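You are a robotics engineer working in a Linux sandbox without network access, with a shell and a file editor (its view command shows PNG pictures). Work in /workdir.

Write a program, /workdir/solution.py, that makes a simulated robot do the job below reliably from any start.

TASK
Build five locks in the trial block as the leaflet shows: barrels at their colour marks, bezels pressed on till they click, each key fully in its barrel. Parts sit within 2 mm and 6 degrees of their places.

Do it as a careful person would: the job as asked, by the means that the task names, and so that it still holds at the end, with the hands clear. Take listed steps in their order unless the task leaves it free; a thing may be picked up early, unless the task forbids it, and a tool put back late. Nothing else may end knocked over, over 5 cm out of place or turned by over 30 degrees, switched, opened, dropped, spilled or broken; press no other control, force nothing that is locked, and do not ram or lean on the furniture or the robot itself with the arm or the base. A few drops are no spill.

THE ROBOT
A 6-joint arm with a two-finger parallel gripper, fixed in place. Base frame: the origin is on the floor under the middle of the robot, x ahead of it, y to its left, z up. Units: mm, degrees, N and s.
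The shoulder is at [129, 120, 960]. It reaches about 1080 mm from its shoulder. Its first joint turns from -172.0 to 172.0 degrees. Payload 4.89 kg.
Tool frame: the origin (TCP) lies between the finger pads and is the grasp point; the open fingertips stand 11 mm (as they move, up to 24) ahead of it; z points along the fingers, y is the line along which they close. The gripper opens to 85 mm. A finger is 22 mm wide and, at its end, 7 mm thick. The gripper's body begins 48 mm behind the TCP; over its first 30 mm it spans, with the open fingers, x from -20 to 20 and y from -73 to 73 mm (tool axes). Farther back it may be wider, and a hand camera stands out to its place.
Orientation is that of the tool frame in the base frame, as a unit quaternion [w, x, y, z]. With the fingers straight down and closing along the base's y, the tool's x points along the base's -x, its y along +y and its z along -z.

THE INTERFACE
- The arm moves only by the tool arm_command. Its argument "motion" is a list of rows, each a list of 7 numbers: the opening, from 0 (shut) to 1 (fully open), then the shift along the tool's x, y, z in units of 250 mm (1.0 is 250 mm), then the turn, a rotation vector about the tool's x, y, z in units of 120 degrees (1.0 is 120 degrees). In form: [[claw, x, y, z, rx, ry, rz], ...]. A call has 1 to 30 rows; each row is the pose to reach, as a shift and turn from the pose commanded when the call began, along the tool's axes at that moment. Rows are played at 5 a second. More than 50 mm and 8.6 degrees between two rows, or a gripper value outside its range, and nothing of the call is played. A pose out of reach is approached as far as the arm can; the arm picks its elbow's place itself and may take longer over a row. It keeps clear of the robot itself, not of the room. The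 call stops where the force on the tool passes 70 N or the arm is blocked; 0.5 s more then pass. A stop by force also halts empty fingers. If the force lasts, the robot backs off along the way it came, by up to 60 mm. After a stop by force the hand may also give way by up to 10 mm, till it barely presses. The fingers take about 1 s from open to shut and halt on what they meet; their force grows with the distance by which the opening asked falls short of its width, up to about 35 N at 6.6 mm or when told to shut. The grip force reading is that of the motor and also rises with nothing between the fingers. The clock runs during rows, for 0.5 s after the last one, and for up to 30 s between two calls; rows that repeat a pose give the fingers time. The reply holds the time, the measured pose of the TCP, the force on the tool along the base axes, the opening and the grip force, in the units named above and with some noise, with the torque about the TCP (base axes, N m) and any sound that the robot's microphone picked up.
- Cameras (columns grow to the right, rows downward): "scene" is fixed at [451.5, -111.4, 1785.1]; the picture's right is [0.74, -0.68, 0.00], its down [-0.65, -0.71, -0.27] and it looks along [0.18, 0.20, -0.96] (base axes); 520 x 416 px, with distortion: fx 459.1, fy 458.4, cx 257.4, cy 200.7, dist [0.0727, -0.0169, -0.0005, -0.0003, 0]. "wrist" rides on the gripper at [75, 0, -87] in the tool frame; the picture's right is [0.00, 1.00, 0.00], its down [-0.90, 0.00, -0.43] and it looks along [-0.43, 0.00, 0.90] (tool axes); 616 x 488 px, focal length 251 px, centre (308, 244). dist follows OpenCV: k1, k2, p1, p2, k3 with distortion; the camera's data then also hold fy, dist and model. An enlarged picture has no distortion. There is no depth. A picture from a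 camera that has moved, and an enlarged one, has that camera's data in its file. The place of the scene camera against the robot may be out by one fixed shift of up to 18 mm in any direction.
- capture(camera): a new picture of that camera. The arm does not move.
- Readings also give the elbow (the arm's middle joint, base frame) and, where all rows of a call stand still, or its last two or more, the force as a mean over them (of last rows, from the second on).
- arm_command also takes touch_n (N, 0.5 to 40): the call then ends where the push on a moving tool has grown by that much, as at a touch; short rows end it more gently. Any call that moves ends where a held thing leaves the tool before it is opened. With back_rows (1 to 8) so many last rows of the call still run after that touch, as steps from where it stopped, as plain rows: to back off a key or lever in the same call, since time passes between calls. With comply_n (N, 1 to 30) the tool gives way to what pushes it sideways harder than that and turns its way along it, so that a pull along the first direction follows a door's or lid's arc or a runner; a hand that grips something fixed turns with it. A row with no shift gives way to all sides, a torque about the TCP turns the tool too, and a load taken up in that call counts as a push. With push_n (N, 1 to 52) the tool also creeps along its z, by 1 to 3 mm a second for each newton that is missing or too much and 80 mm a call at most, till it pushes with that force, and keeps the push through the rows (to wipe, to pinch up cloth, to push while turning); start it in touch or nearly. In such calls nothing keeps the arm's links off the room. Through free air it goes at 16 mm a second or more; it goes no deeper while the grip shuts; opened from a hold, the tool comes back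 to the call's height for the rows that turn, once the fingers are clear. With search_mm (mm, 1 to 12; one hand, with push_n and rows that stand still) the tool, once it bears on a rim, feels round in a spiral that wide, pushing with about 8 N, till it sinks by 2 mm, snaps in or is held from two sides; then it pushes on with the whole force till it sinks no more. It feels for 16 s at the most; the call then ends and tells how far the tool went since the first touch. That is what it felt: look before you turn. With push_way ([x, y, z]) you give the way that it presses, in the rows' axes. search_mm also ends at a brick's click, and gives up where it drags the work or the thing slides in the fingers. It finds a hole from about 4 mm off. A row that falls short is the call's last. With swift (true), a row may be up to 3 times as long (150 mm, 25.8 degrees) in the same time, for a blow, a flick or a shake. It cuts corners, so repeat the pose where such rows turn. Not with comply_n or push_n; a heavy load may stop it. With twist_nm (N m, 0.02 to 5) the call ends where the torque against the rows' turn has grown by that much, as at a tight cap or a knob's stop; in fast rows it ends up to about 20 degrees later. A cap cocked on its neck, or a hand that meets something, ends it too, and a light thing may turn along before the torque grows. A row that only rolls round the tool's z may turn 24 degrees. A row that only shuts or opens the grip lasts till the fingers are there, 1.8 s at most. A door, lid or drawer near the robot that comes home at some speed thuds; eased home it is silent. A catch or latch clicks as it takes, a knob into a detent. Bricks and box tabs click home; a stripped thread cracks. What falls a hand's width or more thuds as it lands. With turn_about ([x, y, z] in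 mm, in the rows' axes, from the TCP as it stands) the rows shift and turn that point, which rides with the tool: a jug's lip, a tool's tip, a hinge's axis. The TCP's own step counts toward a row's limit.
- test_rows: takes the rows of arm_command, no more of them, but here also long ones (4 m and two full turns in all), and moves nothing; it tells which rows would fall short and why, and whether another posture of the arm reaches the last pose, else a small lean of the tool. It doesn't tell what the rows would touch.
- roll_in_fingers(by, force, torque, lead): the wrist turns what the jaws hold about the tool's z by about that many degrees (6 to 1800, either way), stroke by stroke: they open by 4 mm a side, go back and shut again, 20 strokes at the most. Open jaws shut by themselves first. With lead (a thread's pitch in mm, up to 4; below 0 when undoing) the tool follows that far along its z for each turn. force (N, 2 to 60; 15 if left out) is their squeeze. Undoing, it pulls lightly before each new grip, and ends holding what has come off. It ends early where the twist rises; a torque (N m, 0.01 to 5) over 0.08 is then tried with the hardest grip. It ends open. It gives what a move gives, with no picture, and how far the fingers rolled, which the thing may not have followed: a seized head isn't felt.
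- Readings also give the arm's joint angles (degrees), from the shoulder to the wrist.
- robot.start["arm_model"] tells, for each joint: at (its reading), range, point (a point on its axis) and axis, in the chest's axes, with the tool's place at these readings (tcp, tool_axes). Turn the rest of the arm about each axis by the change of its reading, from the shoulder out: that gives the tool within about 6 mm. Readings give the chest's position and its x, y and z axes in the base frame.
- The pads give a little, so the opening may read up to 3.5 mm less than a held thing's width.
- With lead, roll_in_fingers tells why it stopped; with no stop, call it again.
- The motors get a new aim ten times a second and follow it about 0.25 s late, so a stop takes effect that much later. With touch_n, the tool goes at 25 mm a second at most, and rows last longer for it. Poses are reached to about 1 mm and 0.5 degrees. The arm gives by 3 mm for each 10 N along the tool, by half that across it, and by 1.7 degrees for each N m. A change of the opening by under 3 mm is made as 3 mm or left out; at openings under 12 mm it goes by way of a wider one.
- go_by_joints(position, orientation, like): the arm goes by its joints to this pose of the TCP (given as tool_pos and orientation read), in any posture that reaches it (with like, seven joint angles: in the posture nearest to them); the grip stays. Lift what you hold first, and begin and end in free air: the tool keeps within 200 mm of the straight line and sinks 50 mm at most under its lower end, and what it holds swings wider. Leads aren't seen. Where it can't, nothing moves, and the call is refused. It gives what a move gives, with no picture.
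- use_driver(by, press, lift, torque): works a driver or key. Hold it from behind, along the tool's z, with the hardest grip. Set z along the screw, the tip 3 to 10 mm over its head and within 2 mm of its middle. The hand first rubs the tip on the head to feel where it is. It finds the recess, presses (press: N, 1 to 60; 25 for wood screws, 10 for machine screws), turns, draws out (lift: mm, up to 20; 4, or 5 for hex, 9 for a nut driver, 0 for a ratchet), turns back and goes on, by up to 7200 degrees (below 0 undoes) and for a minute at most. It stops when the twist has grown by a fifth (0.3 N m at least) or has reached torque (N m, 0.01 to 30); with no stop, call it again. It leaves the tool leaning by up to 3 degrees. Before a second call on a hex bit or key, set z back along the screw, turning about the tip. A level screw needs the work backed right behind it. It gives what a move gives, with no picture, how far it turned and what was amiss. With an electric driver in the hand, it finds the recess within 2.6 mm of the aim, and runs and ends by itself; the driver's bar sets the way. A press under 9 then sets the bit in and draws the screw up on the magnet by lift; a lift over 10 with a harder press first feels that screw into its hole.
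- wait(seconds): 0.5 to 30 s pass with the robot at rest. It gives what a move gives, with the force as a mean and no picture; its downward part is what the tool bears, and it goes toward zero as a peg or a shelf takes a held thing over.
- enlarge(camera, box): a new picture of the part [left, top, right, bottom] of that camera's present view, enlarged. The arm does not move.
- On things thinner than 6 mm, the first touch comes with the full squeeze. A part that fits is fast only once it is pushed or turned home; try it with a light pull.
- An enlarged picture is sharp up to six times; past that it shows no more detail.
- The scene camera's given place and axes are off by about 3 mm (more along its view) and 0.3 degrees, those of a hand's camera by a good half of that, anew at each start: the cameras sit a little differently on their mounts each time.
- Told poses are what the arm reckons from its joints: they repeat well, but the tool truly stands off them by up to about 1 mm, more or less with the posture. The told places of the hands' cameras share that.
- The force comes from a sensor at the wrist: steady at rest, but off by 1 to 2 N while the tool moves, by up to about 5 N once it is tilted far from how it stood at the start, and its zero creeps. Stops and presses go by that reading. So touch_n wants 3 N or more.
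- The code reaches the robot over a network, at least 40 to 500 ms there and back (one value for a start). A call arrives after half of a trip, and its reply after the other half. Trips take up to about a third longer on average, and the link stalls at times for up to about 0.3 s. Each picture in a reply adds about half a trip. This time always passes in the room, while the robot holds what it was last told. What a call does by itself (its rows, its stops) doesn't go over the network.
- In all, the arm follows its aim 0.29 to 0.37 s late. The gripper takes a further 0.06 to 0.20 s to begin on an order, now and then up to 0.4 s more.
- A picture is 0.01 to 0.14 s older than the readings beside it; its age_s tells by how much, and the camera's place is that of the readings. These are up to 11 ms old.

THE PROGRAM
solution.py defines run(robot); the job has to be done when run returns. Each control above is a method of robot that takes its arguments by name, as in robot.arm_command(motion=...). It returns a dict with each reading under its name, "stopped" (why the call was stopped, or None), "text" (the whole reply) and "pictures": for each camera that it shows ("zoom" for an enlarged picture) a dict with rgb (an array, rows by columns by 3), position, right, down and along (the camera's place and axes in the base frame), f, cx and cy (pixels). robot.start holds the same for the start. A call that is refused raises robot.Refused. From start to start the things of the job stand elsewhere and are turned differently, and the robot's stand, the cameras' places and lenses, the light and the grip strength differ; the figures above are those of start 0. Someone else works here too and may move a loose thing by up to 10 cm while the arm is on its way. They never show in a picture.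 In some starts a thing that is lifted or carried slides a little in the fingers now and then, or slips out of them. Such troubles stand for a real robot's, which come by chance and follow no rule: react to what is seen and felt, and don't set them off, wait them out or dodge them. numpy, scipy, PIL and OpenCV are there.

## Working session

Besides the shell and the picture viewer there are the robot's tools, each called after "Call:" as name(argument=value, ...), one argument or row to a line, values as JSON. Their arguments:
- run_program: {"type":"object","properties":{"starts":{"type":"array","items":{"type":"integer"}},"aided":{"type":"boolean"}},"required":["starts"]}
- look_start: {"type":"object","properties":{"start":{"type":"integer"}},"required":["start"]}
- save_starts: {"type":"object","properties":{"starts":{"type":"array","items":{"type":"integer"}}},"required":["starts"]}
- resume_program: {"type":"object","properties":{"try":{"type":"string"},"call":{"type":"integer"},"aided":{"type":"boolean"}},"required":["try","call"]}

Start 0 reads:
time_s: 0.0
tool_pos: [499.4, -97.7, 1008.0]
orientation: [0.0, 0.0, 1.0, 0.0]
ft_force: [0.0, 0.0, 0.0]
moment: [0.0, 0.0, 0.0]
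opening: 85.1
grip_force: 0.0
joint angles: [-29.9, -5.3, 0.0, 115.1, 109.8, 90.0, -29.9]
elbow: [30.2, 25.0, 1382.9]
chest position: [-0.0, 0.0, 960.0]
chest axes: [[1.0, 0.0, 0.0], [0.0, 1.0, 0.0], [0.0, 0.0, 1.0]]
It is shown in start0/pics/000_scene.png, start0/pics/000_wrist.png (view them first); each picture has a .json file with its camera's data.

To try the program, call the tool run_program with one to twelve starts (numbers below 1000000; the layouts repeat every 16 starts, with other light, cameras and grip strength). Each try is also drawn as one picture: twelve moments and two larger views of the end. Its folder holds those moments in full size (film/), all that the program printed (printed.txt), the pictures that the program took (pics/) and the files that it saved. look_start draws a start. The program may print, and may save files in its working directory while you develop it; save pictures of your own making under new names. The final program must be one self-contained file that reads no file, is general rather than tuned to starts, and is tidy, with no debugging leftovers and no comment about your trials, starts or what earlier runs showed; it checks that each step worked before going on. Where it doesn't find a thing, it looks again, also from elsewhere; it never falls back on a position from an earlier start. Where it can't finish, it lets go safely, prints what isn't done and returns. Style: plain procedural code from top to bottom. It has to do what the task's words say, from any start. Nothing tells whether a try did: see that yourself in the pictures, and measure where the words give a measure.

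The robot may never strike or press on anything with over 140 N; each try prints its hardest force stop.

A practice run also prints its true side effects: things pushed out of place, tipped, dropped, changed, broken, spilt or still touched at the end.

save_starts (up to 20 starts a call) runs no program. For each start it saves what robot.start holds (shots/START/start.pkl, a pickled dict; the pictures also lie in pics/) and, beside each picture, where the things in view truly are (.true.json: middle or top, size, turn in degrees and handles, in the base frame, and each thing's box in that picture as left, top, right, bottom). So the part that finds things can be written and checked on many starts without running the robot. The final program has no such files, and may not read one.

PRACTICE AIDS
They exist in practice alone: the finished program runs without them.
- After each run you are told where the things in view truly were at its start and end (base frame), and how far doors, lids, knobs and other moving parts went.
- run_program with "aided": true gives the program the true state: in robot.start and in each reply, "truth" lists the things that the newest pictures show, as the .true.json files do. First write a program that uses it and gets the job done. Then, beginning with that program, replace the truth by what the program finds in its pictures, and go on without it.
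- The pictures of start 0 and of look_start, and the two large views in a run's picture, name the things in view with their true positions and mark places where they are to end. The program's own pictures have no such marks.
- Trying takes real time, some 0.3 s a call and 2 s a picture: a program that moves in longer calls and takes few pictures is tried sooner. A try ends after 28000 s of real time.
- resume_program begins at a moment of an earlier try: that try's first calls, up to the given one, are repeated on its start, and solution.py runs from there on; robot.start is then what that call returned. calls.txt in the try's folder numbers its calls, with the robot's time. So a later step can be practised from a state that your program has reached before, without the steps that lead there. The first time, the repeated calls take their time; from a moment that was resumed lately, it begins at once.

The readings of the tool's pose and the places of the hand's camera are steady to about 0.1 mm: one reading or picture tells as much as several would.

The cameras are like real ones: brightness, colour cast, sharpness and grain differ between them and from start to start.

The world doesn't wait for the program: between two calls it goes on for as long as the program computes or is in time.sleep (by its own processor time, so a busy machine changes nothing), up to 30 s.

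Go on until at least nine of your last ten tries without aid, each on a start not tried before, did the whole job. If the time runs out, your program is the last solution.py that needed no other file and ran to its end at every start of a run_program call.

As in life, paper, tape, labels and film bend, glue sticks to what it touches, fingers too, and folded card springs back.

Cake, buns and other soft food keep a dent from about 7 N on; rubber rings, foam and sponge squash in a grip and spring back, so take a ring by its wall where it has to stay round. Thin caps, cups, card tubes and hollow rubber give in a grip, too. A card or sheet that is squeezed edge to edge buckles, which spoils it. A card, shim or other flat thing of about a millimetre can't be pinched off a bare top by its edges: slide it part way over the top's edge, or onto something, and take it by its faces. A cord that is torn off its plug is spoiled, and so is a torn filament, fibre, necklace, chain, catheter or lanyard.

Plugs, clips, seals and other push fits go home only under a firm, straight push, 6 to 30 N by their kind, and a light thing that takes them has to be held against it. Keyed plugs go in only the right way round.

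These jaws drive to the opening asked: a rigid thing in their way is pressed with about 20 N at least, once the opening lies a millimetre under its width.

```bash
cd /workdir; ls -laR . | head -50; cat start0/pics/*.json; nproc; free -g; python3 -c "import cv2, scipy, numpy; print(cv2.__version__, scipy.__version__, numpy.__version__)"
```

```text
.:
total 16
drwxr-xr-x  4 agent agent 4096 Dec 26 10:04 .
drwxr-xr-x 22 root  root  4096 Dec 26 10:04 ..
drwxr-xr-x  2 agent agent 4096 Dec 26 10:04 pics
drwxr-xr-x  3 agent agent 4096 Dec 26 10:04 start0

./pics:
total 8
drwxr-xr-x 2 agent agent 4096 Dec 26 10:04 .
drwxr-xr-x 4 agent agent 4096 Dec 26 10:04 ..

./start0:
total 12
drwxr-xr-x 3 agent agent 4096 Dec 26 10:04 .
drwxr-xr-x 4 agent agent 4096 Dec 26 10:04 ..
drwxr-xr-x 2 agent agent 4096 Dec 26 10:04 pics

./start0/pics:
total 764
drwxr-xr-x 2 agent agent   4096 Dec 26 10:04 .
drwxr-xr-x 3 agent agent   4096 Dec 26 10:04 ..
-rw-r--r-- 1 agent agent    275 Jan  1  1970 000_scene.json
-rw-r--r-- 1 agent agent 329370 Jan  1  1970 000_scene.png
-rw-r--r-- 1 agent agent    193 Jan  1  1970 000_wrist.json
-rw-r--r-- 1 agent agent 433870 Jan  1  1970 000_wrist.png
{"position": [451.5, -111.4, 1785.1], "right": [0.736, -0.6769, 0.0], "down": [-0.6524, -0.7093, -0.2669], "along": [0.1807, 0.1964, -0.9637], "f": 459.1, "cx": 257.4, "cy": 200.7, "fy": 458.4, "dist": [0.0727, -0.0169, -0.0005, -0.0003, 0], "model": "radial", "age_s": 0.04}{"position": [424.6, -97.2, 1095.6], "right": [-0.0003, 1.0, 0.0009], "down": [0.9036, -0.0001, 0.4285], "along": [0.4285, 0.001, -0.9036], "f": 250.6, "cx": 308.0, "cy": 244.0, "age_s": 0.023}2
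               total        used        free      shared  buff/cache   available
Mem:               3           0           3           0           0           3
Swap:              0           0           0
4.12.0 1.16.1 2.3.5
```

View /workdir/start0/pics/000_scene.png

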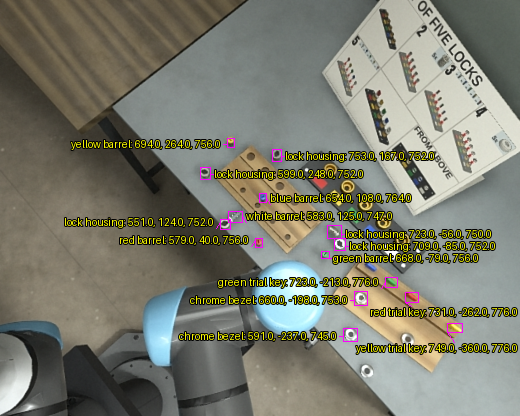

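View /workdir/start0/pics/000_wrist.png

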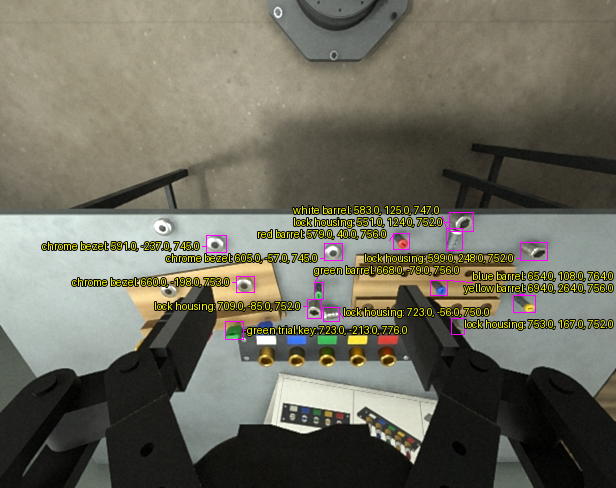

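Call:
save_starts(
  starts=[0,1,2,3,4,5,6,7,8,9,10,11,12,13,14,15],
)

```text
shots/0: start.pkl, pics/000_scene.true.json, pics/000_wrist.true.json
shots/1: start.pkl, pics/000_scene.true.json, pics/000_wrist.true.json
shots/2: start.pkl, pics/000_scene.true.json, pics/000_wrist.true.json
shots/3: start.pkl, pics/000_scene.true.json, pics/000_wrist.true.json
shots/4: start.pkl, pics/000_scene.true.json, pics/000_wrist.true.json
shots/5: start.pkl, pics/000_scene.true.json, pics/000_wrist.true.json
shots/6: start.pkl, pics/000_scene.true.json, pics/000_wrist.true.json
shots/7: start.pkl, pics/000_scene.true.json, pics/000_wrist.true.json
shots/8: start.pkl, pics/000_scene.true.json, pics/000_wrist.true.json
shots/9: start.pkl, pics/000_scene.true.json, pics/000_wrist.true.json
shots/10: start.pkl, pics/000_scene.true.json, pics/000_wrist.true.json
shots/11: start.pkl, pics/000_scene.true.json, pics/000_wrist.true.json
shots/12: start.pkl, pics/000_scene.true.json, pics/000_wrist.true.json
shots/13: start.pkl, pics/000_scene.true.json, pics/000_wrist.true.json
shots/14: start.pkl, pics/000_scene.true.json, pics/000_wrist.true.json
shots/15: start.pkl, pics/000_scene.true.json, pics/000_wrist.true.json
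```

```bash
cd /workdir; ls -R shots/0; cat shots/0/pics/000_scene.true.json; echo; cat shots/0/pics/000_wrist.true.json; python3 -c "
import pickle
d=pickle.load(open('shots/0/start.pkl','rb'))
for k,v in d.items():
    if k=='pictures':
        for c,p in v.items(): print(c,{a:(b if a!='rgb' else b.shape) for a,b in p.items()})
    else: print(k,v)
"
```

```text
shots/0:
pics
start.pkl

shots/0/pics:
000_scene.json
000_scene.png
000_scene.true.json
000_wrist.json
000_wrist.png
000_wrist.true.json
{"time_s": 0.0, "things": [{"name": "lock housing", "centre": [723.0, -56.0, 750.0], "size": [23.0, 23.0, 24.0], "yaw": -171.0, "tilt": 86, "foot_top_z": [734.0, 766.0], "box": [327, 225, 341, 238]}, {"name": "red barrel", "centre": [579.0, 40.0, 756.0], "size": [15.0, 15.0, 33.0], "yaw": 59.0, "tilt": 0, "foot_top_z": [740.0, 773.0], "box": [255, 238, 262, 247]}, {"name": "lock housing", "centre": [753.0, 167.0, 752.0], "size": [23.0, 23.0, 24.0], "yaw": 24.0, "tilt": 0, "foot_top_z": [740.0, 764.0], "box": [272, 149, 281, 161]}, {"name": "yellow barrel", "centre": [694.0, 264.0, 756.0], "size": [15.0, 15.0, 33.0], "yaw": 95.0, "tilt": 0, "foot_top_z": [740.0, 773.0], "box": [227, 138, 234, 147]}, {"name": "lock housing", "centre": [551.0, 124.0, 752.0], "size": [23.0, 23.0, 24.0], "yaw": -27.0, "tilt": 0, "foot_top_z": [740.0, 764.0], "box": [220, 219, 230, 229]}, {"name": "green barrel", "centre": [668.0, -79.0, 756.0], "size": [15.0, 15.0, 33.0], "yaw": 12.0, "tilt": 0, "foot_top_z": [740.0, 773.0], "box": [321, 251, 329, 258]}, {"name": "lock housing", "centre": [709.0, -85.0, 752.0], "size": [23.0, 23.0, 24.0], "yaw": 75.0, "tilt": 0, "foot_top_z": [740.0, 764.0], "box": [334, 238, 345, 250]}, {"name": "blue barrel", "centre": [654.0, 108.0, 764.0], "size": [15.0, 15.0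, 33.0], "yaw": -16.0, "tilt": 0, "foot_top_z": [748.0, 781.0], "box": [259, 193, 266, 202]}, {"name": "lock housing", "centre": [599.0, 248.0, 752.0], "size": [23.0, 23.0, 24.0], "yaw": 122.0, "tilt": 0, "foot_top_z": [740.0, 764.0], "box": [200, 167, 210, 179]}, {"name": "white barrel", "centre": [583.0, 125.0, 747.0], "size": [15.0, 15.0, 33.0], "yaw": 85.0, "tilt": 87, "foot_top_z": [737.0, 756.0], "box": [228, 211, 242, 222]}, {"name": "chrome bezel", "centre": [605.0, -57.0, 745.0], "size": [28.0, 28.0, 9.0], "yaw": -122.0, "tilt": 0, "foot_top_z": [740.0, 749.0]}, {"name": "red trial key", "centre": [731.0, -262.0, 776.0], "size": [25.0, 6.0, 56.0], "yaw": -80.0, "tilt": 2, "foot_top_z": [748.0, 805.0], "box": [405, 292, 418, 302]}, {"name": "chrome bezel", "centre": [660.0, -198.0, 753.0], "size": [28.0, 28.0, 9.0], "yaw": -44.0, "tilt": 0, "foot_top_z": [748.0, 757.0], "box": [354, 291, 367, 305]}, {"name": "yellow trial key", "centre": [749.0, -360.0, 776.0], "size": [25.0, 6.0, 56.0], "yaw": -80.0, "tilt": 2, "foot_top_z": [748.0, 805.0], "box": [447, 323, 462, 332]}, {"name": "chrome bezel", "centre": [591.0, -237.0, 745.0], "size": [28.0, 28.0, 9.0], "yaw": 153.0, "tilt": 0, "foot_top_z": [740.0, 749.0], "box": [343, 328, 357, 341]}, {"name": "green trial key", "centre": [723.0, -213.0, 776.0], "size": [25.0, 6.0, 56.0], "yaw": -80.0, "tilt": 2, "foot_top_z": [748.0, 805.0], "box": [385, 277, 397, 287]}]}
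{"time_s": 0.0, "things": [{"name": "lock housing", "centre": [723.0, -56.0, 750.0], "size": [23.0, 23.0, 24.0], "yaw": -171.0, "tilt": 86, "foot_top_z": [734.0, 766.0], "box": [323, 307, 339, 321]}, {"name": "red barrel", "centre": [579.0, 40.0, 756.0], "size": [15.0, 15.0, 33.0], "yaw": 59.0, "tilt": 0, "foot_top_z": [740.0, 773.0], "box": [393, 233, 409, 249]}, {"name": "lock housing", "centre": [753.0, 167.0, 752.0], "size": [23.0, 23.0, 24.0], "yaw": 24.0, "tilt": 0, "foot_top_z": [740.0, 764.0], "box": [451, 318, 464, 334]}, {"name": "yellow barrel", "centre": [694.0, 264.0, 756.0], "size": [15.0, 15.0, 33.0], "yaw": 95.0, "tilt": 0, "foot_top_z": [740.0, 773.0], "box": [513, 295, 535, 312]}, {"name": "lock housing", "centre": [551.0, 124.0, 752.0], "size": [23.0, 23.0, 24.0], "yaw": -27.0, "tilt": 0, "foot_top_z": [740.0, 764.0], "box": [449, 212, 473, 231]}, {"name": "green barrel", "centre": [668.0, -79.0, 756.0], "size": [15.0, 15.0, 33.0], "yaw": 12.0, "tilt": 0, "foot_top_z": [740.0, 773.0], "box": [314, 282, 323, 299]}, {"name": "lock housing", "centre": [709.0, -85.0, 752.0], "size": [23.0, 23.0, 24.0], "yaw": 75.0, "tilt": 0, "foot_top_z": [740.0, 764.0], "box": [307, 299, 321, 318]}, {"name": "blue barrel", "centre": [654.0, 108.0, 764.0], "size": [15.0, 15.0, 33.0], "yaw": -16.0, "tilt": 0, "foot_top_z": [748.0, 781.0], "box": [430, 280, 447, 295]}, {"name": "lock housing", "centre": [599.0, 248.0, 752.0], "size": [23.0, 23.0, 24.0], "yaw": 122.0, "tilt": 0, "foot_top_z": [740.0, 764.0], "box": [520, 242, 547, 260]}, {"name": "white barrel", "centre": [583.0, 125.0, 747.0], "size": [15.0, 15.0, 33.0], "yaw": 85.0, "tilt": 87, "foot_top_z": [737.0, 756.0], "box": [446, 228, 462, 250]}, {"name": "chrome bezel", "centre": [605.0, -57.0, 745.0], "size": [28.0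, 28.0, 9.0], "yaw": -122.0, "tilt": 0, "foot_top_z": [740.0, 749.0], "box": [324, 243, 342, 260]}, {"name": "red trial key", "centre": [731.0, -262.0, 776.0], "size": [25.0, 6.0, 56.0], "yaw": -80.0, "tilt": 2, "foot_top_z": [748.0, 805.0]}, {"name": "chrome bezel", "centre": [660.0, -198.0, 753.0], "size": [28.0, 28.0, 9.0], "yaw": -44.0, "tilt": 0, "foot_top_z": [748.0, 757.0], "box": [236, 276, 254, 292]}, {"name": "yellow trial key", "centre": [749.0, -360.0, 776.0], "size": [25.0, 6.0, 56.0], "yaw": -80.0, "tilt": 2, "foot_top_z": [748.0, 805.0]}, {"name": "chrome bezel", "centre": [591.0, -237.0, 745.0], "size": [28.0, 28.0, 9.0], "yaw": 153.0, "tilt": 0, "foot_top_z": [740.0, 749.0], "box": [206, 235, 226, 252]}, {"name": "green trial key", "centre": [723.0, -213.0, 776.0], "size": [25.0, 6.0, 56.0], "yaw": -80.0, "tilt": 2, "foot_top_z": [748.0, 805.0], "box": [225, 321, 243, 339]}]}stopped None
text time_s: 0.0
tool_pos: [499.4, -97.7, 1008.0]
orientation: [0.0, 0.0, 1.0, 0.0]
ft_force: [0.0, 0.0, 0.0]
moment: [0.0, 0.0, 0.0]
opening: 85.1
grip_force: 0.0
joint angles: [-29.9, -5.3, 0.0, 115.1, 109.8, 90.0, -29.9]
elbow: [30.2, 25.0, 1382.9]
chest position: [-0.0, 0.0, 960.0]
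chest axes: [[1.0, 0.0, 0.0], [0.0, 1.0, 0.0], [0.0, 0.0, 1.0]]
time_s 0.0
tool_pos [499.4, -97.7, 1008.0]
orientation [0.0, 0.0, 1.0, 0.0]
ft_force [0.0, 0.0, 0.0]
moment [0.0, 0.0, 0.0]
opening 85.1
grip_force 0.0
joint angles [-29.9, -5.3, 0.0, 115.1, 109.8, 90.0, -29.9]
elbow [30.2, 25.0, 1382.9]
chest position [-0.0, 0.0, 960.0]
chest axes [[1.0, 0.0, 0.0], [0.0, 1.0, 0.0], [0.0, 0.0, 1.0]]
scene {'position': array([ 451.5, -111.4, 1785.1]), 'right': array([ 0.736 , -0.6769,  0.    ]), 'down': array([-0.6524, -0.7093, -0.2669]), 'along': array([ 0.1807,  0.1964, -0.9637]), 'f': 459.1, 'cx': 257.4, 'cy': 200.7, 'fy': 458.4, 'dist': array([ 0.0727, -0.0169, -0.0005, -0.0003,  0.    ]), 'model': 'radial', 'age_s': 0.04, 'rgb': (416, 520, 3)}
wrist {'position': array([ 424.6,  -97.2, 1095.6]), 'right': array([-3.e-04,  1.e+00,  9.e-04]), 'down': array([ 9.036e-01, -1.000e-04,  4.285e-01]), 'along': array([ 0.4285,  0.001 , -0.9036]), 'f': 250.6, 'cx': 308.0, 'cy': 244.0, 'age_s': 0.023, 'rgb': (488, 616, 3)}
arm_model {'at': [-29.87, -5.26, 0.0, 115.09, 109.81, 90.01, -29.85], 'range': [[-170.0, 170.0], [-95.0, 112.0], [0.0, 0.0], [2.0, 164.0], [-66.0, 273.0], [-170.0, 170.0], [-175.0, 175.0]], 'point': [[60.0, 0.0, 0.0], [128.7, 119.7, 0.0], [128.7, 119.7, 0.0], [29.7, 25.5, 423.2], [349.5, -158.2, 290.2], [412.7, -48.1, 290.2], [499.4, -97.9, 190.2]], 'axis': [[0.0, 0.0, 1.0], [0.498, 0.8672, 0.0], [0.0, 0.0, 0.0], [0.498, 0.8672, 0.0], [-0.498, -0.8672, 0.0], [-0.8672, 0.498, 0.0004], [-0.0004, 0.0001, -1.0]], 'slides': [False, False, False, False, False, False, False], 'tcp': [499.3, -97.8, 48.1], 'tool_axes': [[-1.0, 0.0003, 0.0004], [0.0003, 1.0, 0.0001], [-0.0004, 0.0001, -1.0]]}
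```

```bash
cd /workdir; cat > solution.py <<'EOF'
import numpy as np
def run(robot):
    for box in ([310,0,520,215],[340,0,445,105],[400,30,505,135],[330,80,435,185],[400,110,505,215],[300,150,420,280],[200,130,320,260],[330,250,470,390]):
        r=robot.enlarge(camera="scene",box=box)
        p=r["pictures"]["zoom"]
        print({a:(b if a!='rgb' else b.shape) for a,b in p.items()})
    print(r["text"])
    r=robot.enlarge(camera="wrist",box=[230,280,420,440])
    p=r["pictures"]["zoom"]
    print({a:(b if a!='rgb' else b.shape) for a,b in p.items()})
    print(r["text"])
    r=robot.arm_command(motion=[[1,-0.1,0,0,0,0,0],[1,-0.2,0,0,0,0,0]])
    print(r["text"]); print(r.keys(), r["pictures"].keys())
EOF
```

```text
(no output)
```

Call:
run_program(
  starts=[0],
)

```text
start 0: the program ran to its end; ended at 3 s after 10 calls; force stops 0; side effects: none; picture: runs/002_start0/film.png
truly, at the start (base frame, mm): lock housing middle [723.0, -56.0, 750.0], turned -171.0 degrees; red barrel middle [579.0, 40.0, 756.0], turned 59.0 degrees; lock housing middle [753.0, 167.0, 752.0], turned 24.0 degrees; yellow barrel middle [694.0, 264.0, 756.0], turned 95.0 degrees; lock housing middle [551.0, 124.0, 752.0], turned -27.0 degrees; green barrel middle [668.0, -79.0, 756.0], turned 12.0 degrees; lock housing middle [709.0, -85.0, 752.0], turned 75.0 degrees; blue barrel middle [654.0, 108.0, 764.0], turned -16.0 degrees; lock housing middle [599.0, 248.0, 752.0], turned 122.0 degrees; white barrel middle [583.0, 125.0, 747.0], turned 85.0 degrees; chrome bezel middle [605.0, -57.0, 745.0], turned -122.0 degrees; red trial key middle [731.0, -262.0, 776.0], turned -80.0 degrees; chrome bezel middle [660.0, -198.0, 753.0], turned -44.0 degrees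; yellow trial key middle [749.0, -360.0, 776.0], turned -80.0 degrees; chrome bezel middle [591.0, -237.0, 745.0], turned 153.0 degrees; green trial key middle [723.0, -213.0, 776.0], turned -80.0 degrees
truly, at the end (base frame, mm): lock housing middle [723.0, -56.0, 750.0], turned -171.0 degrees; red barrel middle [579.0, 40.0, 756.0], turned 59.0 degrees; lock housing middle [753.0, 167.0, 752.0], turned 24.0 degrees; yellow barrel middle [694.0, 264.0, 756.0], turned 95.0 degrees; lock housing middle [551.0, 124.0, 752.0], turned -27.0 degrees; green barrel middle [668.0, -79.0, 756.0], turned 12.0 degrees; lock housing middle [709.0, -85.0, 752.0], turned 75.0 degrees; blue barrel middle [654.0, 108.0, 764.0], turned -16.0 degrees; lock housing middle [599.0, 248.0, 752.0], turned 122.0 degrees; white barrel middle [583.0, 125.0, 747.0], turned 85.0 degrees; chrome bezel middle [605.0, -57.0, 745.0], turned -122.0 degrees; red trial key middle [731.0, -262.0, 776.0], turned -80.0 degrees; chrome bezel middle [660.0, -198.0, 753.0], turned -44.0 degrees; yellow trial key middle [749.0, -360.0, 776.0], turned -80.0 degrees; chrome bezel middle [591.0, -237.0, 745.0], turned 153.0 degrees; green trial key middle [723.0, -213.0, 776.0], turned -80.0 degrees
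736 , -0.6769,  0.    ]), 'down': array([-0.6524, -0.7093, -0.2669]), 'along': array([ 0.1807,  0.1964, -0.9637]), 'f': 1845.7, 'cx': -510.4, 'cy': 676.2, 'age_s': 0.031, 'rgb': (417, 520, 3)}
{'position': array([ 451.5, -111.4, 1785.1]), 'right': array([ 0.736 , -0.6769,  0.    ]), 'down': array([-0.6524, -0.7093, -0.2669]), 'along': array([ 0.1807,  0.1964, -0.9637]), 'f': 1832.6, 'cx': -235.1, 'cy': 479.1, 'age_s': 0.036, 'rgb': (417, 520, 3)}
{'position': array([ 451.5, -111.4, 1785.1]), 'right': array([ 0.736 , -0.6769,  0.    ]), 'down': array([-0.6524, -0.7093, -0.2669]), 'along': array([ 0.1807,  0.1964, -0.9637]), 'f': 1838.4, 'cx': -509.7, 'cy': 360.0, 'age_s': 0.02, 'rgb': (417, 520, 3)}
{'position': array([ 451.5, -111.4, 1785.1]), 'right': array([ 0.736 , -0.6769,  0.    ]), 'down': array([-0.6524, -0.7093, -0.2669]), 'along': array([ 0.1807,  0.1964, -0.9637]), 'f': 1475.1, 'cx': -67.4, 'cy': 162.7, 'age_s': 0.047, 'rgb': (417, 520, 3)}
{'position': array([ 451.5, -111.4, 1785.1]), 'right': array([ 0.736 , -0.6769,  0.    ]), 'down': array([-0.6524, -0.7093, -0.2669]), 'along': array([ 0.1807,  0.1964, -0.9637]), 'f': 1473.3, 'cx': 251.5, 'cy': 226.7, 'age_s': 0.051, 'rgb': (417, 520, 3)}
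{'position': array([ 451.5, -111.4, 1785.1]), 'right': array([ 0.736 , -0.6769,  0.    ]), 'down': array([-0.6524, -0.7093, -0.2669]), 'along': array([ 0.1807,  0.1964, -0.9637]), 'f': 1382.6, 'cx': -163.6, 'cy': -146.8, 'age_s': 0.035, 'rgb': (417, 520, 3)}
3.01 times; it has an f, cx and cy of its own
{'position': array([ 424.6,  -97.2, 1095.6]), 'right': array([-3.e-04,  1.e+00,  1.e-03]), 'down': array([ 9.036e-01, -1.000e-04,  4.285e-01]), 'along': array([ 0.4285,  0.001 , -0.9036]), 'f': 764.2, 'cx': 256.1, 'cy': -109.8, 'age_s': 0.036, 'rgb': (488, 616, 3)}
3.05 times; it has an f, cx and cy of its own
time_s: 2.5
tool_pos: [549.2, -97.7, 1007.8]
orientation: [-0.002, 0.0, 1.0, 0.0]
ft_force: [-0.1, -0.1, 0.3]
moment: [0.01, -0.03, 0.01]
opening: 85.1
grip_force: 0.0
joint angles: [-26.8, 1.8, 0.0, 108.3, 109.9, 90.1, -26.8]
elbow: [74.9, 0.0, 1384.9]
joints allow a turn about the tool's z of: [200.0, -140.0]
chest position: [0.1, 0.0, 960.0]
chest axes: [[1.0, 0.0, -0.0001], [0.0, 1.0, 0.0], [0.0001, 0.0, 1.0]]
dict_keys(['stopped', 'text', 'time_s', 'tool_pos', 'orientation', 'ft_force', 'moment', 'opening', 'grip_force', 'joint angles', 'elbow', "joints allow a turn about the tool's z of", 'chest position', 'chest axes', 'pictures']) dict_keys([])
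```

```bash
cd /workdir; ls -R runs/002_start0; cat runs/002_start0/calls.txt; head -c 1500 runs/002_start0/printed.txt
```

```text
runs/002_start0:
calls.txt
film
film.png
pics
printed.txt
solution.py

runs/002_start0/film:
00_0s.png
01_0s.png
02_0s.png
03_0s.png
04_0s.png
05_0s.png
06_3s.png
07_3s.png
08_3s.png
09_3s.png
10_3s.png
11_3s.png

runs/002_start0/pics:
000_scene.json
000_scene.png
000_wrist.json
000_wrist.png
001_zoom.json
001_zoom.png
002_zoom.json
002_zoom.png
003_zoom.json
003_zoom.png
004_zoom.json
004_zoom.png
005_zoom.json
005_zoom.png
006_zoom.json
006_zoom.png
007_zoom.json
007_zoom.png
008_zoom.json
008_zoom.png
009_zoom.json
009_zoom.png
1 0.1 s enlarge
2 0.2 s enlarge
3 0.4 s enlarge
4 0.6 s enlarge
5 0.7 s enlarge
6 0.9 s enlarge
7 1.0 s enlarge
8 1.2 s enlarge
9 1.3 s enlarge
10 2.5 s arm_command
{'position': array([ 451.5, -111.4, 1785.1]), 'right': array([ 0.736 , -0.6769,  0.    ]), 'down': array([-0.6524, -0.7093, -0.2669]), 'along': array([ 0.1807,  0.1964, -0.9637]), 'f': 901.5, 'cx': -1.7, 'cy': 389.0, 'age_s': 0.043, 'rgb': (417, 520, 3)}
{'position': array([ 451.5, -111.4, 1785.1]), 'right': array([ 0.736 , -0.6769,  0.    ]), 'down': array([-0.6524, -0.7093, -0.2669]), 'along': array([ 0.1807,  0.1964, -0.9637]), 'f': 1851.5, 'cx': -277.4, 'cy': 798.1, 'age_s': 0.047, 'rgb': (417, 520, 3)}
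{'position': array([ 451.5, -111.4, 1785.1]), 'right': array([ 0.736 , -0.6769,  0.    ]), 'down': array([-0.6524, -0.7093, -0.2669]), 'along': array([ 0.1807,  0.1964, -0.9637]), 'f': 1845.7, 'cx': -510.4, 'cy': 676.2, 'age_s': 0.031, 'rgb': (417, 520, 3)}
{'position': array([ 451.5, -111.4, 1785.1]), 'right': array([ 0.736 , -0.6769,  0.    ]), 'down': array([-0.6524, -0.7093, -0.2669]), 'along': array([ 0.1807,  0.1964, -0.9637]), 'f': 1832.6, 'cx': -235.1, 'cy': 479.1, 'age_s': 0.036, 'rgb': (417, 520, 3)}
{'position': array([ 451.5, -111.4, 1785.1]), 'right': array([ 0.736 , -0.6769,  0.    ]), 'down': array([-0.6524, -0.7093, -0.2669]), 'along': array([ 0.1807,  0.1964, -0.9637]), 'f': 1838.4, 'cx': -509.7, 'cy': 360.0, 'age_s': 0.02, 'rgb': (417, 520, 3)}
{'position': array([ 451.5, -111.4, 1785.1]), 'right': array([ 0.736 , -0.6769,  0.    ]), 'down': array([-0.6524, -0.7093, -0.2669]), 'along': array([ 0.1807,  0.1964, -0.9637]), 'f': 1475.1, 'cx': -67.4, 'cy': 16
```

```bash
cd /workdir; python3 -c "
import cv2,numpy as np
ims=[cv2.imread(f'runs/002_start0/pics/00{i}_zoom.png') for i in range(1,9)]
a=np.vstack([np.hstack(ims[0:3]),np.hstack([ims[3],ims[4],ims[5]])])
cv2.imwrite('pics/a.png',a)
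cv2.imwrite('pics/b.png',np.hstack([ims[6],ims[7]]))
"
```

```text
(no output)
```

View /workdir/pics/a.png

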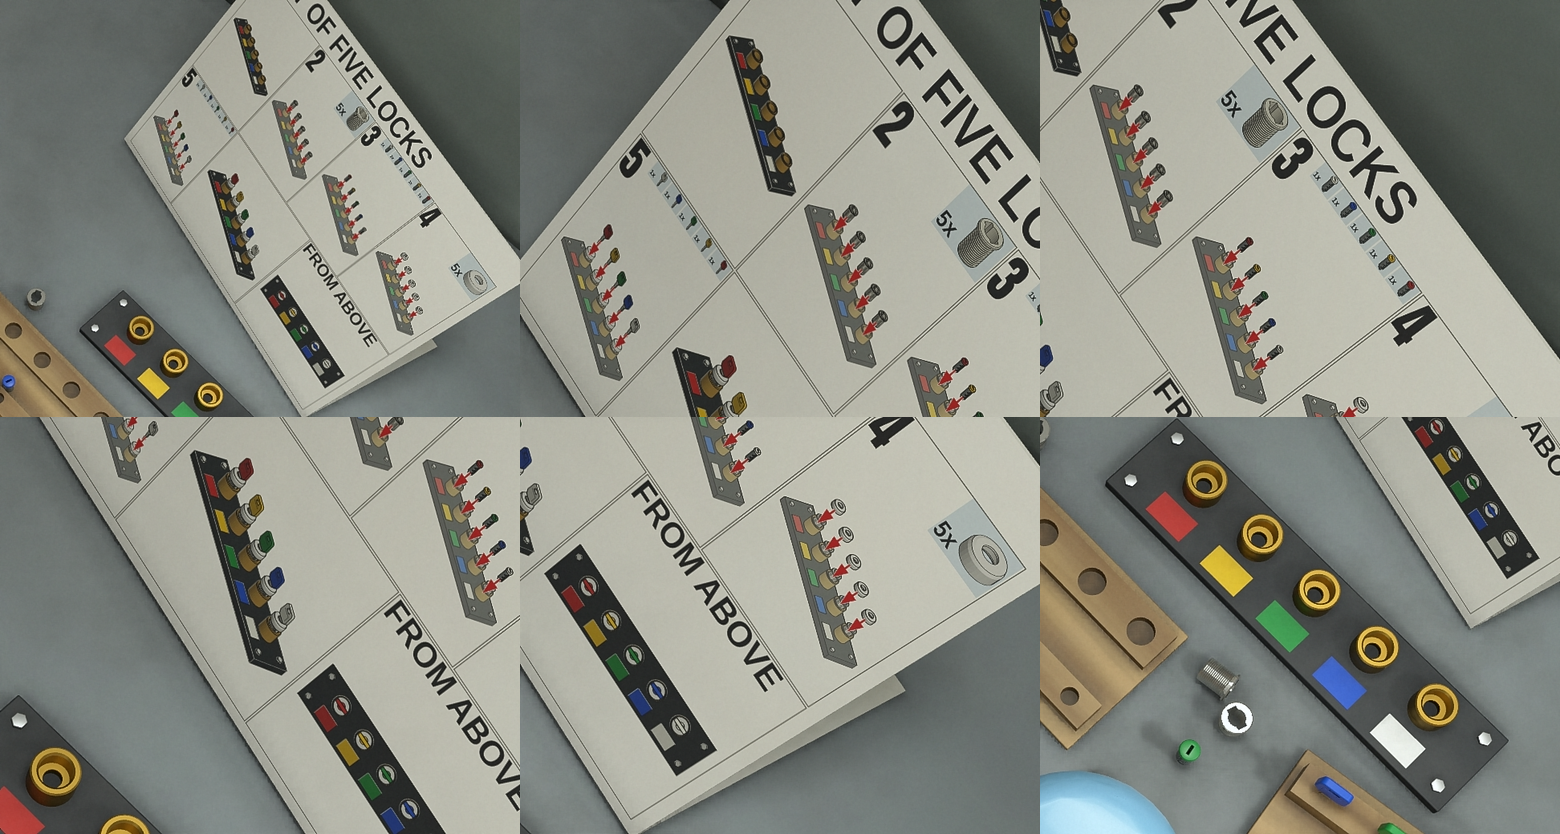

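View /workdir/pics/b.png

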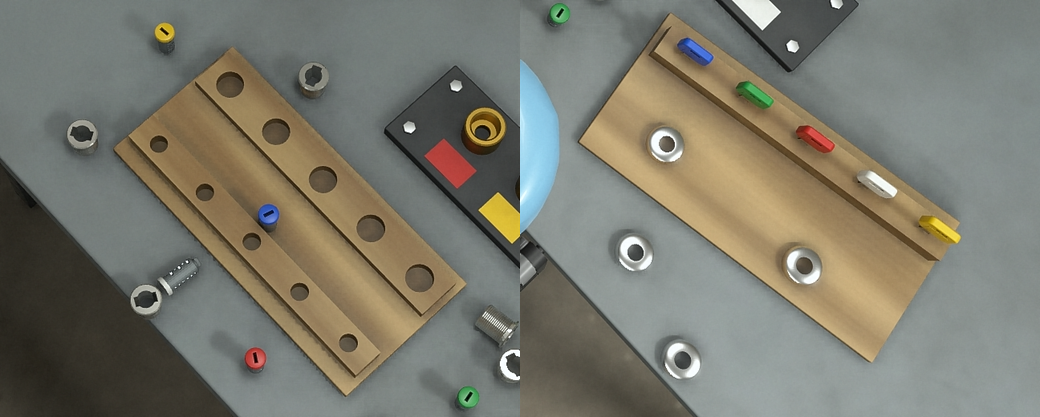

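```bash
cd /workdir; python3 -c "
import cv2,numpy as np
ims=[cv2.imread(f'shots/{i}/pics/000_scene.png') for i in range(16)]
print([i.shape for i in ims])
ims=[cv2.resize(i,(520,416)) for i in ims]
for k in range(2):
    a=np.vstack([np.hstack(ims[k*8:k*8+4]),np.hstack(ims[k*8+4:k*8+8])])
    cv2.imwrite(f'pics/sc{k}.png',a)
ims=[cv2.imread(f'shots/{i}/pics/000_wrist.png') for i in range(16)]
print([i.shape for i in ims])
ims=[cv2.resize(i,(520,416)) for i in ims]
for k in range(2):
    a=np.vstack([np.hstack(ims[k*8:k*8+4]),np.hstack(ims[k*8+4:k*8+8])])
    cv2.imwrite(f'pics/wr{k}.png',a)
"
python3 -c "
import json,pickle
for s in range(16):
    d=pickle.load(open(f'shots/{s}/start.pkl','rb'))
    print('---',s,d['tool_pos'],d['orientation'],d['joint angles'],d['chest position'],d['pictures']['scene']['position'],d['pictures']['scene']['f'],d['pictures']['wrist']['f'],d['pictures']['wrist']['position'], d['arm_model']['point'][1])
    t=json.load(open(f'shots/{s}/pics/000_scene.true.json'))['things']
    for o in sorted(t,key=lambda o:o['name']): print('   ',o['name'],o['centre'],o['size'],o['yaw'],o['tilt'],o['foot_top_z'])
" > pics/all.txt; grep -e '---' pics/all.txt
```

```text
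[(416, 520, 3), (416, 520, 3), (416, 520, 3), (416, 520, 3), (416, 520, 3), (416, 520, 3), (416, 520, 3), (416, 520, 3), (416, 520, 3), (416, 520, 3), (416, 520, 3), (416, 520, 3), (416, 520, 3), (416, 520, 3), (416, 520, 3), (416, 520, 3)]
[(488, 616, 3), (488, 616, 3), (488, 616, 3), (488, 616, 3), (488, 616, 3), (488, 616, 3), (488, 616, 3), (488, 616, 3), (488, 616, 3), (488, 616, 3), (488, 616, 3), (488, 616, 3), (488, 616, 3), (488, 616, 3), (488, 616, 3), (488, 616, 3)]
--- 0 [499.4, -97.7, 1008.0] [0.0, 0.0, 1.0, 0.0] [-29.9, -5.3, 0.0, 115.1, 109.8, 90.0, -29.9] [-0.0, 0.0, 960.0] [ 451.5 -111.4 1785.1] 459.1 250.6 [ 424.6  -97.2 1095.6] [128.7, 119.7, 0.0]
--- 1 [342.5, -455.8, 1010.0] [0.0, 0.0, 1.0, 0.0] [-72.7, 6.6, 0.0, 102.7, 109.4, 90.0, -72.7] [0.0, -0.1, 960.0] [ 315.1  242.3 2113.5] 568.8 250.6 [ 266.9 -456.3 1097.4] [191.8, 41.0, 0.0]
--- 2 [250.0, -361.5, 1086.7] [0.0, 0.0, 1.0, 0.0] [-81.4, -14.1, 0.0, 110.5, 96.3, 90.0, -81.4] [0.1, 0.0, 959.9] [ 414.4 -399.4 1753.5] 482.7 250.6 [ 174.6 -361.7 1174. ] [196.5, 20.6, 0.0]
--- 3 [369.4, -456.0, 1059.0] [0.0, 0.0, 1.0, -0.001] [-69.9, 6.8, 0.0, 95.1, 102.0, 90.0, -69.9] [-0.2, -0.0, 960.1] [ 497.5 -133.4 1771.7] 479.2 250.6 [ 294.2 -456.2 1146.4] [189.6, 47.4, 0.0]
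--- 4 [616.4, -139.7, 1080.7] [0.0, 0.0, 1.0, 0.0] [-27.6, 9.5, 0.0, 88.8, 98.3, 90.0, -27.6] [-0.1, -0.1, 959.9] [ 418.9  437.5 1557.9] 476.5 250.6 [ 541.2 -139.9 1168. ] [123.9, 122.3, 0.0]
--- 5 [572.1, 288.4, 1016.4] [0.0, 0.0, 1.0, 0.0] [16.2, 13.3, 0.0, 93.8, 107.1, 90.0, 16.3] [0.0, 0.0, 960.0] [ 521.3 -177.4 1724.3] 462.5 250.6 [ 496.7  289.1 1103.7] [21.4, 132.5, 0.0]
--- 6 [436.4, -320.2, 1013.5] [0.0, 0.0, 1.0, 0.0] [-56.1, 0.7, 0.0, 108.6, 109.3, 90.0, -56.1] [-0.0, 0.3, 960.1] [ 404.8 -287.2 2082.1] 568.8 250.6 [ 361.4 -320.7 1100.7] [174.6, 76.9, 0.0]
--- 7 [604.6, -163.2, 1036.9] [0.0, 0.0, 1.0, 0.0] [-30.3, 9.9, 0.0, 94.8, 104.7, 90.0, -30.3] [0.2, -0.1, 960.0] [ 507.  -103.9 2087.9] 568.8 250.6 [ 529.4 -163.9 1124.5] [129.6, 119.1, 0.0]
--- 8 [305.2, 337.5, 1032.4] [0.001, 0.003, 1.0, 0.0] [35.3, -11.3, 0.0, 116.5, 105.2, 90.1, 35.7] [0.1, 0.2, 960.2] [ 517.  -240.4 1886.8] 502.6 250.6 [ 229.8  337.6 1119.4] [-19.8, 112.6, 0.0]
--- 9 [396.3, -389.3, 1061.6] [0.0, 0.0, 1.0, -0.001] [-64.3, 1.7, 0.0, 100.2, 102.0, 90.0, -64.3] [-0.1, -0.0, 960.0] [ 631.7 -419.  1755.9] 526.1 250.6 [ 321.4 -389.3 1148.8] [184.3, 59.9, 0.0]
--- 10 [558.3, 49.0, 1020.5] [0.0, -0.001, 1.0, 0.0] [-9.9, 1.3, 0.0, 106.8, 108.2, 90.0, -10.0] [-0.1, 0.1, 960.1] [ 564.2 -301.  1708.1] 392.6 250.6 [ 483.2   48.4 1108. ] [83.7, 135.9, 0.0]
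--- 11 [493.4, -276.2, 993.9] [0.0, 0.0, 1.0, 0.0] [-47.6, 4.5, 0.0, 107.7, 112.1, 90.0, -47.6] [-0.1, -0.2, 960.0] [ 566.6   76.4 1787.2] 404.4 250.6 [ 418.5 -276.  1081.3] [162.0, 93.0, 0.0]
--- 12 [321.7, -518.1, 1093.1] [0.0, 0.0, 1.0, 0.0] [-76.6, 10.1, 0.0, 86.2, 96.3, 90.0, -76.5] [0.2, -0.1, 960.0] [ 424.1 -221.  1880.2] 568.8 250.6 [ 246.7 -518.1 1180.5] [194.2, 32.1, 0.0]
--- 13 [467.9, -229.7, 1084.6] [0.0, 0.0, 1.0, -0.001] [-45.9, -5.3, 0.0, 103.7, 98.4, 90.1, -45.9] [0.0, -0.0, 960.1] [ 525.3   76.9 1772.4] 530.0 250.6 [ 392.1 -229.4 1172. ] [159.2, 96.0, 0.0]
--- 14 [482.6, -176.9, 989.0] [0.0, 0.0, 1.0, 0.0] [-39.7, -3.0, 0.0, 116.1, 113.1, 90.0, -39.7] [0.1, 0.2, 959.9] [ 374.8 -195.5 1721.8] 485.8 250.6 [ 407.2 -177.2 1076.1] [148.2, 106.2, 0.0]
--- 15 [385.8, -323.4, 988.9] [0.0, 0.0, 1.0, 0.0] [-61.7, -2.9, 0.0, 116.0, 113.1, 90.0, -61.8] [-0.0, 0.1, 960.1] [ 544.9 -218.6 1766.5] 490.1 250.6 [ 310.5 -323.1 1076.4] [181.6, 65.3, 0.0]
```

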